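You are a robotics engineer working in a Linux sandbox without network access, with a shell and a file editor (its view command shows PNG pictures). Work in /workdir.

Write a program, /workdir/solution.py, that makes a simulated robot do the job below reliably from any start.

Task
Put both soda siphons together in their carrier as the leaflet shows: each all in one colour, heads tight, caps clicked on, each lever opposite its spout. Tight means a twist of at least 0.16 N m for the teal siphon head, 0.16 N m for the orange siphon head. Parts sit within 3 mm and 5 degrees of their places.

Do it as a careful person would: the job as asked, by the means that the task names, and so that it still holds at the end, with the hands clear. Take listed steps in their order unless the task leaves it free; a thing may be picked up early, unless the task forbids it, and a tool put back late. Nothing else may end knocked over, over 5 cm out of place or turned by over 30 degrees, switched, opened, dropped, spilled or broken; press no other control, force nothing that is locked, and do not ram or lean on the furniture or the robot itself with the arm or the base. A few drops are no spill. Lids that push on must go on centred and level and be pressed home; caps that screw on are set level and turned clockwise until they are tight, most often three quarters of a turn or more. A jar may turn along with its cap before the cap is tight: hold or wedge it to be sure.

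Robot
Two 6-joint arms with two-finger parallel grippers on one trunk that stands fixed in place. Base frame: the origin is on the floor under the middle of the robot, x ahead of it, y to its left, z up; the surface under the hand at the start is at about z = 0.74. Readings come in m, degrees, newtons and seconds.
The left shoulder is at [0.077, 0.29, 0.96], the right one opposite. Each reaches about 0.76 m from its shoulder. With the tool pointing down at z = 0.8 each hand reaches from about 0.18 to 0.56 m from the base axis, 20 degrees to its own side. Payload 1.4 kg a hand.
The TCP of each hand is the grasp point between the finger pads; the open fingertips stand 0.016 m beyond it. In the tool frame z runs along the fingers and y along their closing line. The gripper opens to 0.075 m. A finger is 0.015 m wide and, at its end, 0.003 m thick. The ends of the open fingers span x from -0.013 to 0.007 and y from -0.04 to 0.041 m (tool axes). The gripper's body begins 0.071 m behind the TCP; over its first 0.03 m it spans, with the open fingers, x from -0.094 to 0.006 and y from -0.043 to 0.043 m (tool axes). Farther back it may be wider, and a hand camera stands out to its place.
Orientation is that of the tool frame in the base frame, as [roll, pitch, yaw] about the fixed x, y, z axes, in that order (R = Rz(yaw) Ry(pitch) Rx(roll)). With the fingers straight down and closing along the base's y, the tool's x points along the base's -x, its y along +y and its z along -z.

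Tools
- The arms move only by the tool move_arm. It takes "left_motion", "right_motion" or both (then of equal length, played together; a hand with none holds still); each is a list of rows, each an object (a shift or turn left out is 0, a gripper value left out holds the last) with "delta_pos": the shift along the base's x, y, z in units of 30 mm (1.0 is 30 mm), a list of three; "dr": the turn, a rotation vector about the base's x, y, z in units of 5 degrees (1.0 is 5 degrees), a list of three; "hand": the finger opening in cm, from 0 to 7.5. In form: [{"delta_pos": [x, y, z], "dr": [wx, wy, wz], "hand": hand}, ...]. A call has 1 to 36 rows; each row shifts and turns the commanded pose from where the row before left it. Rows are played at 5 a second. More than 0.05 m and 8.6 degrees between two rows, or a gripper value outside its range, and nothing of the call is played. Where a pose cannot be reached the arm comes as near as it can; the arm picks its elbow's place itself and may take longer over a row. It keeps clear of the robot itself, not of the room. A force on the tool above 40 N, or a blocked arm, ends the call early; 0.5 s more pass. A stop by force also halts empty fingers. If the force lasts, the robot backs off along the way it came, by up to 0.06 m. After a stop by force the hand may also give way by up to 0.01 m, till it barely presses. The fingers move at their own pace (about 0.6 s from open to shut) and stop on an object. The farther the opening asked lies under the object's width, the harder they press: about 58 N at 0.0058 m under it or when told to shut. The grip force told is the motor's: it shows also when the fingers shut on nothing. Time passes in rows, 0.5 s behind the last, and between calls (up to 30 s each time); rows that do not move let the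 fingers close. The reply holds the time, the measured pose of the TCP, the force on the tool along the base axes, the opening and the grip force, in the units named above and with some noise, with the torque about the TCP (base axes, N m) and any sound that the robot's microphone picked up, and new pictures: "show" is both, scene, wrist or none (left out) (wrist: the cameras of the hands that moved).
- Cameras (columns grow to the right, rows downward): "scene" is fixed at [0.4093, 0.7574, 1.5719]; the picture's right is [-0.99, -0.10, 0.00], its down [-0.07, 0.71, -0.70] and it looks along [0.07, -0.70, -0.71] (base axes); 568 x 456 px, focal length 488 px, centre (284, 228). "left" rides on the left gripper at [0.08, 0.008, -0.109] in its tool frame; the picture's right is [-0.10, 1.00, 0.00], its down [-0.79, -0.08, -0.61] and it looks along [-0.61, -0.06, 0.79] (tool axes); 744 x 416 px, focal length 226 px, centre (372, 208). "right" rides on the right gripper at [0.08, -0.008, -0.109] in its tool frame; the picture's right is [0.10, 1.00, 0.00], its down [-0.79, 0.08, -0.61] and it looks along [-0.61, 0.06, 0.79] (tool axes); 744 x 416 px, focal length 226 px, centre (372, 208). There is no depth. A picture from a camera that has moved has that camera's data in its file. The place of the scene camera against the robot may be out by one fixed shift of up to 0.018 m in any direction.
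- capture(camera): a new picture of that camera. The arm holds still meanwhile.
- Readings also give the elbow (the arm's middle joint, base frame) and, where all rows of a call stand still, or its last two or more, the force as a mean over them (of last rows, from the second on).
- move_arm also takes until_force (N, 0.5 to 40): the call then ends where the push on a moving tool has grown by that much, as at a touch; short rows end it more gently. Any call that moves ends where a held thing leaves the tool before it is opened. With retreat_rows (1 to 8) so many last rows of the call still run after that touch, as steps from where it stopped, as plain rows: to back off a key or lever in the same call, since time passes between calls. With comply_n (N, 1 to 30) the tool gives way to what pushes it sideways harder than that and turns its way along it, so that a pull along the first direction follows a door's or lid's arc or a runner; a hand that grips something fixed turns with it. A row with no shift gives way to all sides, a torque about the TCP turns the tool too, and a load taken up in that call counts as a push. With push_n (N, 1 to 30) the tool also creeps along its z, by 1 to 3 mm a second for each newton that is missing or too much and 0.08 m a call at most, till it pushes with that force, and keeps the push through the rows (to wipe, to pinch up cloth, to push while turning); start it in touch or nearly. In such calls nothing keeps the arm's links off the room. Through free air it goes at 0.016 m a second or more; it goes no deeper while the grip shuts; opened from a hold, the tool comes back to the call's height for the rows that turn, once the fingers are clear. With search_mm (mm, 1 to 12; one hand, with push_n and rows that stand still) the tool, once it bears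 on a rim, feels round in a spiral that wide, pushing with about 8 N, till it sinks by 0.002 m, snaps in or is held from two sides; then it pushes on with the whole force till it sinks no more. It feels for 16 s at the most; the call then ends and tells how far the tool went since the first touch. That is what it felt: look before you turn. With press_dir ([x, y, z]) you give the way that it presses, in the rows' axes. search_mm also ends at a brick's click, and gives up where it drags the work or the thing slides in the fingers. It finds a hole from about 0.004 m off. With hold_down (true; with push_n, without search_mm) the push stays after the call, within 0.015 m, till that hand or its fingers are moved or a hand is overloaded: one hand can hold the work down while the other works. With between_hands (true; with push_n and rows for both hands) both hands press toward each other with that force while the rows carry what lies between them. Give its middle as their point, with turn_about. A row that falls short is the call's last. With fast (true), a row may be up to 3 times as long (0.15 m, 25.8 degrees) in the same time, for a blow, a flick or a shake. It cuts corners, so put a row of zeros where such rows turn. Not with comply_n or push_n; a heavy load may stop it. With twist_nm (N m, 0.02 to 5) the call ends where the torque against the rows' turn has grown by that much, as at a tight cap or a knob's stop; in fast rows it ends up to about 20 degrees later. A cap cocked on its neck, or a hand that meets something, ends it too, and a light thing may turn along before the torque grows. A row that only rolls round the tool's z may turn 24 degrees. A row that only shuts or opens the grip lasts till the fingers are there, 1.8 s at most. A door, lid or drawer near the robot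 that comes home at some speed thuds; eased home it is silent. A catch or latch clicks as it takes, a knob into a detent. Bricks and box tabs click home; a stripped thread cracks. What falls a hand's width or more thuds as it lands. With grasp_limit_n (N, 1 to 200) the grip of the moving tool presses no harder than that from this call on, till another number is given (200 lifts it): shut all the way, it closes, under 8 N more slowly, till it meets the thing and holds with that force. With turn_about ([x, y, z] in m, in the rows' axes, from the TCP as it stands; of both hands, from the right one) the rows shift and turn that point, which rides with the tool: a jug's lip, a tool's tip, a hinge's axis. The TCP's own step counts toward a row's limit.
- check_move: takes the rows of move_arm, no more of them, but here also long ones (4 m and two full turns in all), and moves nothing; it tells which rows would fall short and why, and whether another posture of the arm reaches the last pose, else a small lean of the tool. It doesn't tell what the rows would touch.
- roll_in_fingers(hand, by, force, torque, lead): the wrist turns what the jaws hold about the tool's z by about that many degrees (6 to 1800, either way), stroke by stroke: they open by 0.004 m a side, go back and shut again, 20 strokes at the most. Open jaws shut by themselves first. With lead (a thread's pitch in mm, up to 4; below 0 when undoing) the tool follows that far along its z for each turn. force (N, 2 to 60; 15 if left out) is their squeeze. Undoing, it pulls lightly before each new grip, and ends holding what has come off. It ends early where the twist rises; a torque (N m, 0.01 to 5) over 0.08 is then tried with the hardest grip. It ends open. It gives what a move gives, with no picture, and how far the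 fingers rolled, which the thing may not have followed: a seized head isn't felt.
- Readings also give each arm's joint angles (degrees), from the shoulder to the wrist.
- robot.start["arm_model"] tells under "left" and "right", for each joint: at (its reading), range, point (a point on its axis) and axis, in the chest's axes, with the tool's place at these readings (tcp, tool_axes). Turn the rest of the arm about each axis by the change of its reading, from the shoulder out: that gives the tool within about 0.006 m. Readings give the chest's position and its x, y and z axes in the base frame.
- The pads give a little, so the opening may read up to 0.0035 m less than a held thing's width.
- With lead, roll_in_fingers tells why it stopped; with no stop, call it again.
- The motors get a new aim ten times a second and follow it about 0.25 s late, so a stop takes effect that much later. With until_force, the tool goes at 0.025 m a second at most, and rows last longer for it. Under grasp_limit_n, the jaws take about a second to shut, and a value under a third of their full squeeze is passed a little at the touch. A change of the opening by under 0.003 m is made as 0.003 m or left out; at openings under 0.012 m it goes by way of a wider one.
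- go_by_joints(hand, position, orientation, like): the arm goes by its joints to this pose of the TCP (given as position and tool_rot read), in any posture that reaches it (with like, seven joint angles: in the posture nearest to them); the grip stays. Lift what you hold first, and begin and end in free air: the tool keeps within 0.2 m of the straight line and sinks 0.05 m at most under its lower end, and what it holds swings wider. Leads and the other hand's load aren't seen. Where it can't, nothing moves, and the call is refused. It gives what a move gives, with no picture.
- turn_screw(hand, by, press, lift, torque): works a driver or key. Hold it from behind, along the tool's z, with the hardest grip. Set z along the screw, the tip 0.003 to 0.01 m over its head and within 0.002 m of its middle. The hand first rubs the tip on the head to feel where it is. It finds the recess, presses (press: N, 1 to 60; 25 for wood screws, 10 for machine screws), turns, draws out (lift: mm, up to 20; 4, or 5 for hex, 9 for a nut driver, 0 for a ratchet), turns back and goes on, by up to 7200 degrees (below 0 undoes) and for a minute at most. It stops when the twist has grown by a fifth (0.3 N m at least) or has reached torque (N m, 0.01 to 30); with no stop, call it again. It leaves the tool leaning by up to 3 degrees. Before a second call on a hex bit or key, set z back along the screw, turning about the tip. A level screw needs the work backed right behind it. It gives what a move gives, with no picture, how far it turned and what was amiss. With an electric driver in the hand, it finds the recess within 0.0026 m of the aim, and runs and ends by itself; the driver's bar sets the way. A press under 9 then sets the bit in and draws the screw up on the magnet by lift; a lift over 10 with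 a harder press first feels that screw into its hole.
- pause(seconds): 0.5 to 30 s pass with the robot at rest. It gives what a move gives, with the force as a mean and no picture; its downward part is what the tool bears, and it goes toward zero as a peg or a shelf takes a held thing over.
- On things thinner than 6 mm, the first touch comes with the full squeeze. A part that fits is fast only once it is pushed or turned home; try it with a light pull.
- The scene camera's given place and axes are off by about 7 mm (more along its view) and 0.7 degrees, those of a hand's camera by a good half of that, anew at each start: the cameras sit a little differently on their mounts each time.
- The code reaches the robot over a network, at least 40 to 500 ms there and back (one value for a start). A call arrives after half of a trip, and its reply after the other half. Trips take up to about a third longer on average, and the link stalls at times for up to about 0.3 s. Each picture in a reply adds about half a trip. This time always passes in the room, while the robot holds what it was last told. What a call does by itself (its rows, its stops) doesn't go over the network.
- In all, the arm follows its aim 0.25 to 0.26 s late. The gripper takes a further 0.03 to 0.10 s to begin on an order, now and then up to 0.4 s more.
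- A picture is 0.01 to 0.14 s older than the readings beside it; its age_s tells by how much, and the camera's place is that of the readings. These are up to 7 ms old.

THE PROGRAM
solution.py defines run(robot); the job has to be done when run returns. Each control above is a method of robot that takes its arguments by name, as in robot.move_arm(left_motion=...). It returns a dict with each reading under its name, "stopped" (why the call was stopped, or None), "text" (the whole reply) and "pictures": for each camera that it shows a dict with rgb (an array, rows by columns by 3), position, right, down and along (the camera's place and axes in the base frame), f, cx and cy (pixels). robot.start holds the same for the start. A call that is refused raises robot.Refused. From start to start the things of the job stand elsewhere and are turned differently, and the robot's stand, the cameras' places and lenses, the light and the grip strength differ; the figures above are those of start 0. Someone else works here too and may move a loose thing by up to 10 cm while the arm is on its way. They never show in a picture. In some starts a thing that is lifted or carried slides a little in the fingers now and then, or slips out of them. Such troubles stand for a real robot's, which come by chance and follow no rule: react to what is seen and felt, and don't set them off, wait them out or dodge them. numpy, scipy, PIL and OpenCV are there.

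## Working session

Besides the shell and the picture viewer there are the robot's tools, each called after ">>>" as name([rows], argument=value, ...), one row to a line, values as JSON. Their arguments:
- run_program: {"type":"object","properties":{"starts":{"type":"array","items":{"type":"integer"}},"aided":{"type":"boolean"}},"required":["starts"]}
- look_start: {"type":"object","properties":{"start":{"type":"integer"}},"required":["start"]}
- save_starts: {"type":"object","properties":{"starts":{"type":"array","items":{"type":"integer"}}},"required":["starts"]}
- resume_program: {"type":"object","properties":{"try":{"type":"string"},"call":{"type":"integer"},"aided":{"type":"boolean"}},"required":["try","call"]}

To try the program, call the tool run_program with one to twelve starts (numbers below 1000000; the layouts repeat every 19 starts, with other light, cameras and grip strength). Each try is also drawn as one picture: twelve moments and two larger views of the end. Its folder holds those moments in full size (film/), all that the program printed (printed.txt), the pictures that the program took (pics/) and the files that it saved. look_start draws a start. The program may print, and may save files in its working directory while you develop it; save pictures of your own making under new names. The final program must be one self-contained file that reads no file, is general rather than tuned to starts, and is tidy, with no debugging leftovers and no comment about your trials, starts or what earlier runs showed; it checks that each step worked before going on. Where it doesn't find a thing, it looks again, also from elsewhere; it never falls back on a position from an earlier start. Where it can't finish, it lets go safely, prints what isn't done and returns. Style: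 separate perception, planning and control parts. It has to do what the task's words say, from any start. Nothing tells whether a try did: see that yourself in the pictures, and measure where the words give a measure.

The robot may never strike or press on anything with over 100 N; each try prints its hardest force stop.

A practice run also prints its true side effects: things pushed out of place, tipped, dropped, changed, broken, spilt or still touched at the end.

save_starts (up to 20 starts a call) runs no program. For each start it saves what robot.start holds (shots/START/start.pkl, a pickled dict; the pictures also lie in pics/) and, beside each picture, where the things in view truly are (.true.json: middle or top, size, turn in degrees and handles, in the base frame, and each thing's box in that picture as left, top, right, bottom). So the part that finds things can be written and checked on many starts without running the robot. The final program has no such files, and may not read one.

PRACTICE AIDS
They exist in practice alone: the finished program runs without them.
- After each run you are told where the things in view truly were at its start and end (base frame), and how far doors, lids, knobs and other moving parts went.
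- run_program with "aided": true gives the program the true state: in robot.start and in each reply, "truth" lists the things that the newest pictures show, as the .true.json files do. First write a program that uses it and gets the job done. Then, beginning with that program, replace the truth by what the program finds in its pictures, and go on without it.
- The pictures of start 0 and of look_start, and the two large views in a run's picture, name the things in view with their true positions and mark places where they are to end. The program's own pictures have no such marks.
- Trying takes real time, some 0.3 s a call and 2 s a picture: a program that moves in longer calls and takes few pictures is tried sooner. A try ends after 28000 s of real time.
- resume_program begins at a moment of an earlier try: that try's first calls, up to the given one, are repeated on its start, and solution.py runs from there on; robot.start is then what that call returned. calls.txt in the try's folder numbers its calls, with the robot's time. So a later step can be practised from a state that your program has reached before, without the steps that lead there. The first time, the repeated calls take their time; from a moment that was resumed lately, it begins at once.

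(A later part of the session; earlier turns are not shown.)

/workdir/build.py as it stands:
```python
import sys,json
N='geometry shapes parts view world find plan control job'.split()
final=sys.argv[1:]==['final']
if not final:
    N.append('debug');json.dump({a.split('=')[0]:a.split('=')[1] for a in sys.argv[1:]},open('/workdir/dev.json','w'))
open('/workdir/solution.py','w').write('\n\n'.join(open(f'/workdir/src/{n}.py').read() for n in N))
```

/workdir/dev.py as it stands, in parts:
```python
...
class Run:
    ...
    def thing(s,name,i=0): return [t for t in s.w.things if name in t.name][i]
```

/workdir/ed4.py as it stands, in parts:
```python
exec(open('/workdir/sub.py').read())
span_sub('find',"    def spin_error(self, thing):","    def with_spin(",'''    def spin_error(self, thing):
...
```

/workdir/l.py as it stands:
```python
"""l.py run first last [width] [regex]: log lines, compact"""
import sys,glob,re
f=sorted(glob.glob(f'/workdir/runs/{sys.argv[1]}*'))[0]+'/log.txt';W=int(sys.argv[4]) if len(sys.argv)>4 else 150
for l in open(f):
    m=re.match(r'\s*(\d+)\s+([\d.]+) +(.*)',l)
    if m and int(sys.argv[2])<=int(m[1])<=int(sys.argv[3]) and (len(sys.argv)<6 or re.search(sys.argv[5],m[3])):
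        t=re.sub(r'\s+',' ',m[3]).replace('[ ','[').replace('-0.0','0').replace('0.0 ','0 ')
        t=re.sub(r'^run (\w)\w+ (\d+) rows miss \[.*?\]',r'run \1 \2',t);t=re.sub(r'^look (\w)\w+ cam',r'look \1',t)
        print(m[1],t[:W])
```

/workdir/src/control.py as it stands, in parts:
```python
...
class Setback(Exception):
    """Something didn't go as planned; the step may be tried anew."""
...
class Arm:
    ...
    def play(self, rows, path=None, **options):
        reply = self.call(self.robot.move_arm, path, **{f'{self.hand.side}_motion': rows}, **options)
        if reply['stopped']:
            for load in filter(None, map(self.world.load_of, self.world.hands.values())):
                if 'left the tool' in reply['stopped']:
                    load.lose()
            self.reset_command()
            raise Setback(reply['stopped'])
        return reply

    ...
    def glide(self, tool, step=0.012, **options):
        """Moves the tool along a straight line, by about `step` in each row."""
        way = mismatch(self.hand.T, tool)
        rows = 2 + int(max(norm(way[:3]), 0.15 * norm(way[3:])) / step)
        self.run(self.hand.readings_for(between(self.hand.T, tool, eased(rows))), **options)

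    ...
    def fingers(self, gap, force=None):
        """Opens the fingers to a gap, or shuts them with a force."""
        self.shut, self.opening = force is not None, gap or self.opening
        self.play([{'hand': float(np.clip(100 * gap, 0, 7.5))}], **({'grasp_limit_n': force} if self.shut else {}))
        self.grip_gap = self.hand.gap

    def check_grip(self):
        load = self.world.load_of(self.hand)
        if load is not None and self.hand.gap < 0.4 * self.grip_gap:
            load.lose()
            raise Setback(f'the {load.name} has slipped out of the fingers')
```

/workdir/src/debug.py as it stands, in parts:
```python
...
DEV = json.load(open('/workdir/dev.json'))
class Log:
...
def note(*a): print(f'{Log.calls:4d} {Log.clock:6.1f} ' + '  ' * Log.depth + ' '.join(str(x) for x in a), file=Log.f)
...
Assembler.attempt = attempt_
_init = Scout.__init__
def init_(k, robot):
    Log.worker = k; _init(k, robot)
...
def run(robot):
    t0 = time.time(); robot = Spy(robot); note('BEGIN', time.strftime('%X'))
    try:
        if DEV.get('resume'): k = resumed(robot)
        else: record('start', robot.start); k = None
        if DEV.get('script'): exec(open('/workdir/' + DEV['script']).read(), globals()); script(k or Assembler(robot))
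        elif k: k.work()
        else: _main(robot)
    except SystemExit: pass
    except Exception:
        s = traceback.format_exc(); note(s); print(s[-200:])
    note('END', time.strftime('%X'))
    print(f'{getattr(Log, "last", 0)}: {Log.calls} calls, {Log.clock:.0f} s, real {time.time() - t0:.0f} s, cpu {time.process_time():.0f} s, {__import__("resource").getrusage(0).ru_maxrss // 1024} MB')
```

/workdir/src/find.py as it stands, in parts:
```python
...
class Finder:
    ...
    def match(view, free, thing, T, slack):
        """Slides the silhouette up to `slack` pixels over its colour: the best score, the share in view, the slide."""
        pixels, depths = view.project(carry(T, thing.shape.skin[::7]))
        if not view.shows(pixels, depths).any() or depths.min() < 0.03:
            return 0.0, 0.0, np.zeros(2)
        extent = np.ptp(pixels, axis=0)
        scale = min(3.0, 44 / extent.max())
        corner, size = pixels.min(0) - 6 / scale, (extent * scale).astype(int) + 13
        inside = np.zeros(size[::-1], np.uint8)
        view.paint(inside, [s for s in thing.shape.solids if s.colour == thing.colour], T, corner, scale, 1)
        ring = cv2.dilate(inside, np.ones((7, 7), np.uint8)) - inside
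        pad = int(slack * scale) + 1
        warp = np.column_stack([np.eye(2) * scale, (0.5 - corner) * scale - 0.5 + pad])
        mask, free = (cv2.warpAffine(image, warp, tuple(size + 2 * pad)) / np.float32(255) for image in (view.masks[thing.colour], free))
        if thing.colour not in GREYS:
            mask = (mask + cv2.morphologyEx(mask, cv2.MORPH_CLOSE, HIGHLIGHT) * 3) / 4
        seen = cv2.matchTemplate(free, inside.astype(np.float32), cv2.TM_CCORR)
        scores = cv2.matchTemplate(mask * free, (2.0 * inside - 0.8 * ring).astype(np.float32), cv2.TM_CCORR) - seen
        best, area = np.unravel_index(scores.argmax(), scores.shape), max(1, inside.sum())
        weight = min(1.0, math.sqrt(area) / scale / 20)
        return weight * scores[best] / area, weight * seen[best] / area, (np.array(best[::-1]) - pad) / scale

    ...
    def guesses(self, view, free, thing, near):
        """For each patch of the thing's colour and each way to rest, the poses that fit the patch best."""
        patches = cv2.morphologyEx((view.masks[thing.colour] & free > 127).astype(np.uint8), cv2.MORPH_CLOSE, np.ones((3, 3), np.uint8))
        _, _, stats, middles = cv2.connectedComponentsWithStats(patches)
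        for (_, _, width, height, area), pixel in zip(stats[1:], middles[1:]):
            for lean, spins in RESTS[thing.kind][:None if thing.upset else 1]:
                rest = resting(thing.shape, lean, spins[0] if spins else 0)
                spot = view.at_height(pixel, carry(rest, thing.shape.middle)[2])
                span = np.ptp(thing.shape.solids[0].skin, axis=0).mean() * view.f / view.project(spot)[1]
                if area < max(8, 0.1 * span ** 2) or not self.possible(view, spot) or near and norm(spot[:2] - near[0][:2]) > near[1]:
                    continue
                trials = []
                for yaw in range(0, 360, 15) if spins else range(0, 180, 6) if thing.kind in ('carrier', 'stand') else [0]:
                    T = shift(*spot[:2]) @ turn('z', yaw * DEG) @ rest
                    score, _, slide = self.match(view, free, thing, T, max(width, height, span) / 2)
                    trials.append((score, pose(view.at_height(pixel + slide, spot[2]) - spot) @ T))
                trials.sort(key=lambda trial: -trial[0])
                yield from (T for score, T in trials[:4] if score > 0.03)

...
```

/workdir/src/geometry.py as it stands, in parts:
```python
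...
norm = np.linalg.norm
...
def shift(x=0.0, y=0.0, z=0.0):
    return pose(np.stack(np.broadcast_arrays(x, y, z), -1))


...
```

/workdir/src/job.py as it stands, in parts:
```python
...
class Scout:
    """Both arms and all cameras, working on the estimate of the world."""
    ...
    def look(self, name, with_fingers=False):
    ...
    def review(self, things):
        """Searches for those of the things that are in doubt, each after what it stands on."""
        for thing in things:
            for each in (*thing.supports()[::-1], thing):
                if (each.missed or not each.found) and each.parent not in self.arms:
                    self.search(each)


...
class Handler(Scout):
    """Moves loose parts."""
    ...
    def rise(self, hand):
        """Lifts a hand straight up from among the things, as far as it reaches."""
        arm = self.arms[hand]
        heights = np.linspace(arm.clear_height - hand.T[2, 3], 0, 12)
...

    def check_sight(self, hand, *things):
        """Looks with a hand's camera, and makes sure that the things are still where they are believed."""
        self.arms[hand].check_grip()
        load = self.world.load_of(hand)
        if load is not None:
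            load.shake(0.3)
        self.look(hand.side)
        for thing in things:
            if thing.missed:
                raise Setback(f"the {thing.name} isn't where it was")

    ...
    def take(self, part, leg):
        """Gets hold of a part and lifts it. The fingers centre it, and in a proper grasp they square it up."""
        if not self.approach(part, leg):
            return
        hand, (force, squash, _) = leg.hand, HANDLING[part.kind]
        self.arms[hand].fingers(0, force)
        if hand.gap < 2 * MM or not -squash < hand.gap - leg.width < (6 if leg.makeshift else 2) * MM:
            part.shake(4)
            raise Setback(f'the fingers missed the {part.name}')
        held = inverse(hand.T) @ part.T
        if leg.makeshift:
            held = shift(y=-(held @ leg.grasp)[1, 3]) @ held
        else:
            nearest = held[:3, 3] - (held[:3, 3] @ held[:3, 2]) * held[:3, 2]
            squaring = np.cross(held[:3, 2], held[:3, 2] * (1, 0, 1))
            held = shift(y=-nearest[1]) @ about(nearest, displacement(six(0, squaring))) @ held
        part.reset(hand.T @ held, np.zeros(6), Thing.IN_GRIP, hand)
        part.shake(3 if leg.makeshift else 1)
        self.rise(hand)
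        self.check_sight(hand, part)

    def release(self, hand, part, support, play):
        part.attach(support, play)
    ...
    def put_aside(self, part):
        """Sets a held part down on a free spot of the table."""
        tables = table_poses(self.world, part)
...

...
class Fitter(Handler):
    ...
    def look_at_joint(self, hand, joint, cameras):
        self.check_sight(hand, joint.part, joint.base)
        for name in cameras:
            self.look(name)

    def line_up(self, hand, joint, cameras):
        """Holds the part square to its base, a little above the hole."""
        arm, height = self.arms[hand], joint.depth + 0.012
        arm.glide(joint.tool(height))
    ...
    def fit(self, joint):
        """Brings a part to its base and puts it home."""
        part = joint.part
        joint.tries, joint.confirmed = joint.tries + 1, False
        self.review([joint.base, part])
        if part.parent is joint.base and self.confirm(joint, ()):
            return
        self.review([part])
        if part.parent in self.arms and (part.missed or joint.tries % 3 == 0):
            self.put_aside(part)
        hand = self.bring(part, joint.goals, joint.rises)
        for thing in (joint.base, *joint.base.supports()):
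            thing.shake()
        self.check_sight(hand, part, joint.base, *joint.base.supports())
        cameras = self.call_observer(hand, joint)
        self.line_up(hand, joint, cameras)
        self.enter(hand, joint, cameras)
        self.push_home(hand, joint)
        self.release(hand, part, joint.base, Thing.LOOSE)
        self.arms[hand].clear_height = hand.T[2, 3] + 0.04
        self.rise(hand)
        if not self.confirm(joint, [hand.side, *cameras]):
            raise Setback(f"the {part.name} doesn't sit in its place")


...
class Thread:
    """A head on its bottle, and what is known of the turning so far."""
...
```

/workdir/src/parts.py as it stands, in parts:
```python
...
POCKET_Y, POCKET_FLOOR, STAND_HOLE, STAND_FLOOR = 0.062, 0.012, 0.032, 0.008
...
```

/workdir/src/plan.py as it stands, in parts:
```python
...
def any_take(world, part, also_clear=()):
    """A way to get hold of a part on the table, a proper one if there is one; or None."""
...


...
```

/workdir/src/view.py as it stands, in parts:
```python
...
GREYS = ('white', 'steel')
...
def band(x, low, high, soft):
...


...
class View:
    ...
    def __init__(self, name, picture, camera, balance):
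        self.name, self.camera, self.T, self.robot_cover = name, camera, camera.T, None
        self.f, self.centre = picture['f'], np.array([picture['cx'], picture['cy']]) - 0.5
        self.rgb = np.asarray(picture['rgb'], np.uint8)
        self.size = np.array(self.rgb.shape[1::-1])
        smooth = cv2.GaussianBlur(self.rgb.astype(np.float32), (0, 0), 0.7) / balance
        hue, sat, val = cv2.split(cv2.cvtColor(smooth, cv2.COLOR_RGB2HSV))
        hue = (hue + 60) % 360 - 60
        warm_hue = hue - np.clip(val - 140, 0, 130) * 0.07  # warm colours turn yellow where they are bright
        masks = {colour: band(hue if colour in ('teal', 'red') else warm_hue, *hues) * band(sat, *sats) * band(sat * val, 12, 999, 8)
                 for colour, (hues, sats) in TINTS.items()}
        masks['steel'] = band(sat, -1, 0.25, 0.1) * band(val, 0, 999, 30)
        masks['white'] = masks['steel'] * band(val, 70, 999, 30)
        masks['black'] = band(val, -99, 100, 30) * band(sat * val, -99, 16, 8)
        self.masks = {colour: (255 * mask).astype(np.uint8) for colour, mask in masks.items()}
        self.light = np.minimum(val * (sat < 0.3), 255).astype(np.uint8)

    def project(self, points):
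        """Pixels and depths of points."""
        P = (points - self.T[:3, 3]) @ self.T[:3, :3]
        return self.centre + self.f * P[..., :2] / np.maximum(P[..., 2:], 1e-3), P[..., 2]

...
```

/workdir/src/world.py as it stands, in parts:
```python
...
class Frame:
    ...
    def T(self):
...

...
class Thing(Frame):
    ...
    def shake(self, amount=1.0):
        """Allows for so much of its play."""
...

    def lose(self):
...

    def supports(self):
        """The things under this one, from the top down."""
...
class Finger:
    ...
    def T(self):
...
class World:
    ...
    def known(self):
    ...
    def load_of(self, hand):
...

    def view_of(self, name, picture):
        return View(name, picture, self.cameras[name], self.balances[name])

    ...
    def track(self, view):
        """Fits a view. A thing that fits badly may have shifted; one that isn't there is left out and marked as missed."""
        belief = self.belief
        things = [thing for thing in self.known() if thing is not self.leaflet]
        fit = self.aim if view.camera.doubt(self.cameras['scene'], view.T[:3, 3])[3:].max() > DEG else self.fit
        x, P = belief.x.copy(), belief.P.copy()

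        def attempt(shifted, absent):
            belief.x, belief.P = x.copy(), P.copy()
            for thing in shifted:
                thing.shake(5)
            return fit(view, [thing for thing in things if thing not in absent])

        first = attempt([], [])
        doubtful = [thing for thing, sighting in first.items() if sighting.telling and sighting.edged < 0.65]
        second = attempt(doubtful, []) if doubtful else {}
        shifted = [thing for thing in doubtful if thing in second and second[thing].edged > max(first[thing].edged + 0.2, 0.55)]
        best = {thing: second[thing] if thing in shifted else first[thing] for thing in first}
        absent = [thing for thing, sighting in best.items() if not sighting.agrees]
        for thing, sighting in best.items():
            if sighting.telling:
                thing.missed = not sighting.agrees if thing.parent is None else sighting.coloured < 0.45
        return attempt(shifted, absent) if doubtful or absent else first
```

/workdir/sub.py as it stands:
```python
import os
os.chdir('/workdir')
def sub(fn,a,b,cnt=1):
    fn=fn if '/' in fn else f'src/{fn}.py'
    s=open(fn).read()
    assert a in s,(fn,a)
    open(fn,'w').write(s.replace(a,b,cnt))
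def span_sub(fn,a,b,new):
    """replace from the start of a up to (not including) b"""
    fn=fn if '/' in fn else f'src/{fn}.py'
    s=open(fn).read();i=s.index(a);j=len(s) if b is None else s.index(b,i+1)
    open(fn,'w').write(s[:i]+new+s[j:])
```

```bash
cd /workdir && python3 l.py 026_start24 255 392 230 | grep -v "run \|trim" | cut -c1-220; cat t27.py
```

```text
255 take white tube left lean 75 at [0.6 0.13 0.79] q [-14. 28. 114. -36. -14. -5.]
257 look l 0.0mm 0.00deg 
259 look l 1.0mm 0.03deg tbottle:407/99^1.2 obottle:294/98^1.2 wtube:58/99^1.2 rseal:51/99^1.8 rseal:71/99^1.2
263 fingers (0, 20) 23.8
263 SETBACK the fingers missed the white tube
263 STEP fit white tube
263 recover 
265 fingers (np.float64(0.034),) 33.5
266 take white tube right lean 83 at [0.6 0.13 0.79] q [36. 57. 71. -27. 10. 1.]
266 park left
269 look r 0.0mm 0.00deg 
274 look r 0.6mm 0.11deg tbottle:386/99^2.5 obottle:451/96^1.7 wtube:50/96^2.4 rseal:166/99^1.8 rseal:66/99^2.7
279 fingers (0, 20) 16.9
281 look r 0.0mm 0.00deg wtube:395/99
282 look r 0.0mm 0.00deg wtube:396/99
282 watch left
283 watching True from [-170.49 123.61 104.77]
283 line_up right q [36. 50. 51. 2. 8. 1.]
285 look r 0.0mm 0.00deg wtube:396/99
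286 look l 0.5mm 0.07deg wcarrier:86/99^1.4 tbottle:211/99^1.7 obottle:253/99^1.4 wtube:321/99 tcap:93/99 rseal:84/99^1.4
286 OFFSET [-0.7 2.7 131.9 1.4 0.3 0] +- [0.7 0.5 0.4 0.2 0.2 0.2]
290 enter 
293 look r 0.0mm 0.00deg wtube:396/99
294 look l 0.2mm 0.03deg wcarrier:84/99 tbottle:215/99 obottle:232/99 wtube:322/99 tcap:91/99 rseal:82/99 rseal:68/93
294 OFFSET [-0.4 -0.4 134.8 -0.1 0.1 0.0] +- [0.6 0.5 0.4 0.2 0.2 0.2]
303 look r 0.0mm 0.00deg wtube:396/99
304 look l 0.2mm 0.03deg wcarrier:82/99 tbottle:212/98 obottle:232/99 wtube:294/99 tcap:92/99 rseal:82/99 rseal:66/93
304 OFFSET [-0.1 -1.4 125.5 0.4 0.2 0] +- [0.6 0.5 0.6 0.2 0.2 0.2]
304 entered [-0.1 -1.4 125.5 0.4 0.2 0]
304 push_home 
305 TEXT ['stopped in row 21 (right hand): the arm was blocked; the commanded pose is now the measured one']
307 SETBACK stopped in row 21 (right hand): the arm was blocked; the commanded pose is now the measured one
307 STEP fit white tube
307 recover 
311 look r 0.0mm 0.00deg wtube:389/93
311 watch left
312 watching True from [-123.74 136.26 45.03]
312 line_up right q [35. 49. 51. 1. 10. 2.]
314 look r 0.0mm 0.00deg wtube:394/94
315 look l 0.2mm 0.07deg tbottle:226/99^1.2 obottle:224/99^1.2 rseal:86/99^1.3 rseal:93/94^1.4 MISSED:white tube
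315 OFFSET [0.6 1.7 141.6 0.7 0.1 0] +- [1.3 1.5 0.7 0.5 0.4 0.2]
316 enter 
321 look r 0.0mm 0.00deg wtube:395/93
322 look l 0.2mm 0.03deg tbottle:216/99 obottle:216/99 rseal:86/95 rseal:79/93 MISSED:white tube
322 OFFSET [-0.3 0.7 133.7 0.3 0.7 0] +- [1.3 1.5 0.7 0.5 0.4 0.2]
333 look r 0.0mm 0.00deg wtube:393/93
334 look l 0.1mm 0.02deg tbottle:212/99 obottle:211/99 rseal:87/95 rseal:79/94 MISSED:white tube
334 OFFSET [-0.3 -0.1 133.0 0.1 0.7 0] +- [1.3 1.5 0.7 0.5 0.4 0.2]
337 look r 0.0mm 0.00deg wtube:394/93
338 look l 0.0mm 0.01deg tbottle:215/99 obottle:211/99 rseal:87/65 rseal:78/94 MISSED:white tube
338 OFFSET [-1.6 -1.1 122.3 1.0 0.8 0] +- [1.3 1.6 0.7 0.5 0.4 0.2]
338 entered [-1.6 -1.1 122.3 1.0 0.8 0]
338 push_home 
341 look r 0.6mm 0.08deg obottle:178/97^1.1 wtube:82/98^11.5 rseal:127/99^1.1 rseal:76/63^3.6
341 SETBACK the white tube stops short of its seat
341 STEP fit white tube
341 recover 
343 park left
346 look r 0.0mm 0.00deg wtube:412/97^1.5
346 watch left
347 watching True from [-268.45 119. 75.94]
347 line_up right q [36. 46. 64. -17. 8. 8.]
349 look r 0.0mm 0.00deg wtube:411/98
350 look l 0.8mm 0.08deg wcarrier:85/99^1.9 tbottle:201/99^1.5 obottle:200/99^2.3 rseal:70/98^2.2 rseal:57/99^1.5
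350 OFFSET [-0.8 -1.1 150.2 -0.6 0 0.0] +- [1.3 1.6 0.8 0.6 0.4 0.2]
353 enter 
365 look r 0.0mm 0.00deg wtube:402/97
366 look l 0.4mm 0.03deg wcarrier:85/99 tbottle:198/99 obottle:194/99 rseal:69/98 rseal:48/99
366 OFFSET [0 0.1 133.1 0.1 0 0.0] +- [1.2 1.6 0.8 0.5 0.4 0.2]
371 look r 0.0mm 0.00deg wtube:405/97
372 look l 0.3mm 0.03deg wcarrier:86/99 tbottle:204/99 obottle:201/99 rseal:69/98 rseal:39/99
372 OFFSET [1.0 0.6 125.6 0.7 0.1 0] +- [1.2 1.5 0.7 0.5 0.4 0.2]
372 entered [1.0 0.6 125.6 0.7 0.1 0]
372 push_home 
375 look r 1.7mm 0.15deg tbottle:373/97^5.0 obottle:390/97^2.0 wtube:42/99 rseal:160/99^2.2 rseal:59/76^8.9
375 home [1.2 1.0 4.0 -2.7 0 0.0]
376 fingers (0.032799999999999996,) 32.8
377 confirm 
378 look r 0.3mm 0.01deg wtube:81/94^1.3
379 look l 0.9mm 0.03deg wcarrier:88/99 obottle:157/99 rseal:69/98 rseal:36/83^1.2
379 SETBACK the white tube doesn't sit in its place
379 STEP fit white tube
379 recover 
380 take white tube left lean 60 at [0.6 0.13 0.79] q [-18. 30. 93. -1. 4. 2.]
380 park right
383 look l 0.0mm 0.00deg 
385 look l 0.6mm 0.04deg wcarrier:62/99^1.0 tbottle:288/95^2.7 obottle:266/99 wtube:97/96^2.1 tcap:88/99 rseal:87/97 rseal:64/94^3.8
389 TEXT ['heard: thud, thud']
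389 fingers (0, 20) 0.0
389 SETBACK the fingers missed the white tube
389 END 20:29:10
exec(open('/workdir/dev.py').read())
r=Run(sys.argv[1]);X=np.array([float(x) for x in sys.argv[2].split(',')]);ims=[]
for lk in r.looks:
    if int(sys.argv[3])<=lk[0]<=int(sys.argv[4]):
        v=r.at(lk[0]);v.T=v.camera.T;u,z=v.project(X)
        if v.shows(u,z): ims.append(zoom(r.w,v,X,float(sys.argv[5])*MM if len(sys.argv)>5 else 0.06,250,f'{v.call} {v.name}',len(sys.argv)>6))
grid(ims[:18],6)
```

```bash
cd /workdir && python3 t27.py 026_start24 0.6,0.13,0.92 244 385 45
```

```text
(no output)
```

View /workdir/v/a.png

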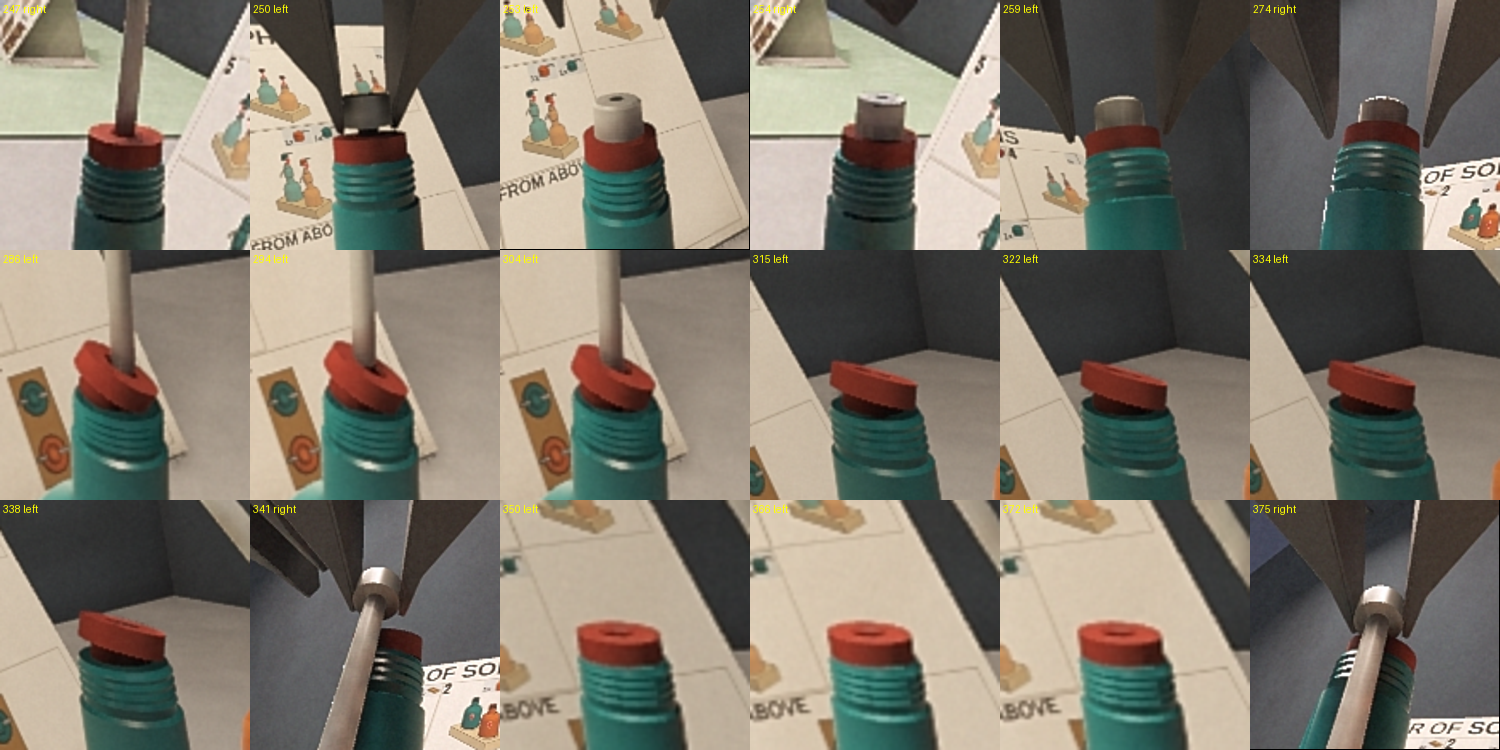

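```bash
cd /workdir && cat > ed5.py <<'E'
exec(open('/workdir/sub.py').read())
sub('world',"""                thing.missed = not sighting.agrees if thing.parent is None else sighting.coloured < 0.45
""","""                by_edges = thing.parent is None or thing.colour in GREYS and not thing.supports()
                thing.missed = not sighting.agrees if by_edges else sighting.coloured < 0.45
""")
sub('job',"""        for name in cameras:
            self.look(name)

""","""        for name in cameras:
            self.look(name)
            if joint.part.missed and name != 'scene':
                raise Setback(f'the {joint.part.name} has shifted in the fingers')

""")
sub('job',"""        self.review([part])
        if part.parent in self.arms and (part.missed or joint.tries % 3 == 0):
            self.put_aside(part)
""","""        for load in self.world.loads():
            if load is not part or joint.tries % 3 == 0:
                self.put_aside(load)
        self.review([part])
""")
sub('world',"    def view_of(self","""    def loads(self):
        return [thing for thing in self.known() if isinstance(thing.parent, Hand)]

    def view_of(self""")
sub('control',"""            for load in filter(None, map(self.world.load_of, self.world.hands.values())):
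                if 'left the tool' in reply['stopped']:
                    load.lose()
""","""            for load in self.world.loads() if 'left the tool' in reply['stopped'] else ():
                load.lose()
""")
sub('job',"""            self.rise(hand)
            if self.world.load_of(hand) is not None:
                self.put_aside(self.world.load_of(hand))
""","""            self.rise(hand)
        for load in self.world.loads():
            self.put_aside(load)
""")
sub('job',"""        load = self.world.load_of(hand)
        if load is not None:
            load.shake(0.3)
""","""        for load in self.world.loads():
            load.shake(3 if load.missed else 0.3)
""")
sub('view',"""        self.masks = {colour""","""        masks['bright'] = masks['steel'] * band(val / (1.0 + cv2.medianBlur(val.clip(0, 255).astype(np.uint8), 41)), 1.09, 9, 0.08)
        self.masks = {colour""")
sub('view',"""    def project(self, points):""","""    def patches(self, colour):
        \"\"\"The mask to find a thing by; a white one differs from the grey table only by being brighter.\"\"\"
        return self.masks['bright' if colour == 'white' else colour]

    def project(self, points):""")
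sub('find',"for image in (view.masks[thing.colour], free))","for image in (view.patches(thing.colour), free))")
sub('find',"cv2.morphologyEx((view.masks[thing.colour] & free > 127)","cv2.morphologyEx((view.patches(thing.colour) & free > 127)")
sub('find',"for yaw in range(0, 360, 15) if spins else","for yaw in range(0, 360, 4 if thing.kind == 'tube' else 15) if spins else")
sub('debug',"_init = Scout.__init__\n",'''def layout(robot):
    mine = {t['name']: t['centre'] for t in robot.start.get('truth') or []}
    for k in range(19):
        for t in json.load(open(f'/workdir/shots/{k}/pics/000_scene.true.json'))['things']:
            if 'carrier' in t['name'] and t['name'] in mine and norm(np.subtract(t['centre'], mine[t['name']])) < 0.001: return k
_take = Handler.take
def take_(k, part, leg):
    _take(k, part, leg); key = f'{layout(k.robot)}:{part.kind}'
    if key in DEV.get('drop', '').split(',') and part.parent in k.arms and not hasattr(Log, 'dropped'):
        Log.dropped = True; arm, hand = k.arms[leg.hand], leg.hand; gap = arm.grip_gap; note('DROPPING', part.name)
        if part.kind == 'tube': arm.glide(shift(-0.02, 0.09 * np.sign(hand.T[1, 3] - k.world.carrier.T[1, 3])) @ hand.T)
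        arm.fingers(hand.gap + 0.01); arm.fingers(0, 20); arm.grip_gap = gap; arm.check_grip()
Handler.take = take_
_init = Scout.__init__
''')
sub('debug',"note('BEGIN', time.strftime('%X'))","note('BEGIN', time.strftime('%X'), os.getcwd(), 'layout', layout(robot))")
E
python3 ed5.py; python3 build.py setbacks=12 drop=5:tube,2:pin,4:head,10:cap,12:seal && python3 -c "import solution"; cat > t37.py <<'E'
exec(open('/workdir/t16.py').read().split('if __na'+'me__')[0])
for k in range(19):
    w=load(k);t0=time.time()
    siphons = [(part.shape, w.carrier.T @ shift(0, y, POCKET_FLOOR + z), 0) for y in (POCKET_Y, -POCKET_Y) for part, z in ((w.bottles[0], 0), (w.heads[0], Thread.SEAT))]
    out=[]
    for part in (*w.seals,*w.heads,*w.pins,*w.caps):
        if not part.found: continue
        leg=any_take(w,part,siphons)
        if leg is None:
            leg=any_take(w,part);out.append(part.name+':BLOCKED->'+('drag' if leg is None else 'makeshift' if leg.makeshift else 'proper'))
        elif leg.makeshift: out.append(part.name+':makeshift')
    print(k,f'{time.time()-t0:.1f}s',out,flush=True)
E
python3 t37.py
```

```text
0 1.2s []
1 0.1s []
2 0.1s []
3 2.2s ['orange head:BLOCKED->drag']
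4 0.1s []
5 0.4s []
6 0.5s []
7 0.1s []
8 1.4s ['orange head:makeshift']
9 0.2s []
10 0.0s []
11 0.1s []
12 0.1s []
13 1.6s ['orange head:makeshift']
14 0.7s ['orange cap:BLOCKED->drag']
15 16.7s ['teal cap:BLOCKED->drag', 'orange cap:BLOCKED->drag']
16 0.5s ['orange cap:makeshift']
17 0.1s []
18 1.2s ['brass pin:BLOCKED->makeshift']
```

```bash
cd /workdir && cat > t38.py <<'E'
exec(open('/workdir/t16.py').read().split('if __na'+'me__')[0])
w=load(15)
for t in w.things: print(t.name,t.found,t.T[:3,3])
print(w.table_edge)
E
python3 t38.py; grep -h "FOUND" runs/026_start34/log.txt; grep -h "STEP\|take" runs/026_start34/log.txt | tail -12
```

```text
paper leaflet True [ 0.8  -0.1   0.74]
wood carrier False [0. 0. 0.]
teal bottle True [0.63 0.3  0.74]
orange bottle True [0.37 0.18 0.74]
brown stand True [ 0.46 -0.32  0.74]
white tube True [ 0.46 -0.29  0.75]
white tube True [ 0.45 -0.35  0.75]
teal head True [ 0.44 -0.2   0.76]
orange head True [ 0.59 -0.38  0.76]
teal cap True [ 0.52 -0.51  0.74]
orange cap True [ 0.69 -0.46  0.74]
red seal True [ 0.33 -0.1   0.74]
red seal True [0.61 0.11 0.74]
brass pin True [0.45 0.02 0.74]
brass pin True [ 0.5  -0.04  0.74]
-0.47
  26   52.5   FOUND edge -0.766 vs -0.773 pleaflet[ 0.85  -0.117] wcarrier[ 0.596 -0.133] tbottle[0.625 0.297] obottle[0.37 0.18] bstand[ 0.453 -0.321] wtube[ 0.456 -0.289] wtube[ 0.45  -0.353] thead[ 0.409 -0.206] ohead[ 0.579 -0.347] tcap[ 0.497 -0.513] ocap[ 0.7   -0.453] rseal[ 0.329 -0.102] rseal[0.612 0.109] bpin[ 0.501 -0.047] bpin[0.449 0.019]
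 181  270.7 STEP fit red seal
 181  270.7   take red seal left lean 52 at [0.61 0.11 0.74] q [-20.  53.  95. -23.   5.   5.]
 215  322.8 STEP fit red seal
 215  322.8   take red seal right lean 38 at [ 0.33 -0.1   0.74] q [ 33.  20. 148. -25.  11.   7.]
 252  382.6 STEP fit white tube
 252  382.6   take white tube right lean 68 at [ 0.45 -0.29  0.75] q [  4.   5. 153. -44.  -7.  -6.]
 297  452.3 STEP fit white tube
 298  455.4   take white tube right lean 60 at [ 0.59 -0.07  0.78] q [25. 33. 93. -6. -7. -6.]
 308  475.8 STEP fit white tube
 311  483.0   take white tube right lean 75 at [ 0.59 -0.07  0.78] q [ 25.  33. 108. -36.  -8.  -4.]
 317  493.9 STEP fit white tube
 320  501.0   take white tube right lean 75 at [ 0.59 -0.07  0.79] q [ 25.  33. 108. -36.  -8.  -4.]
```

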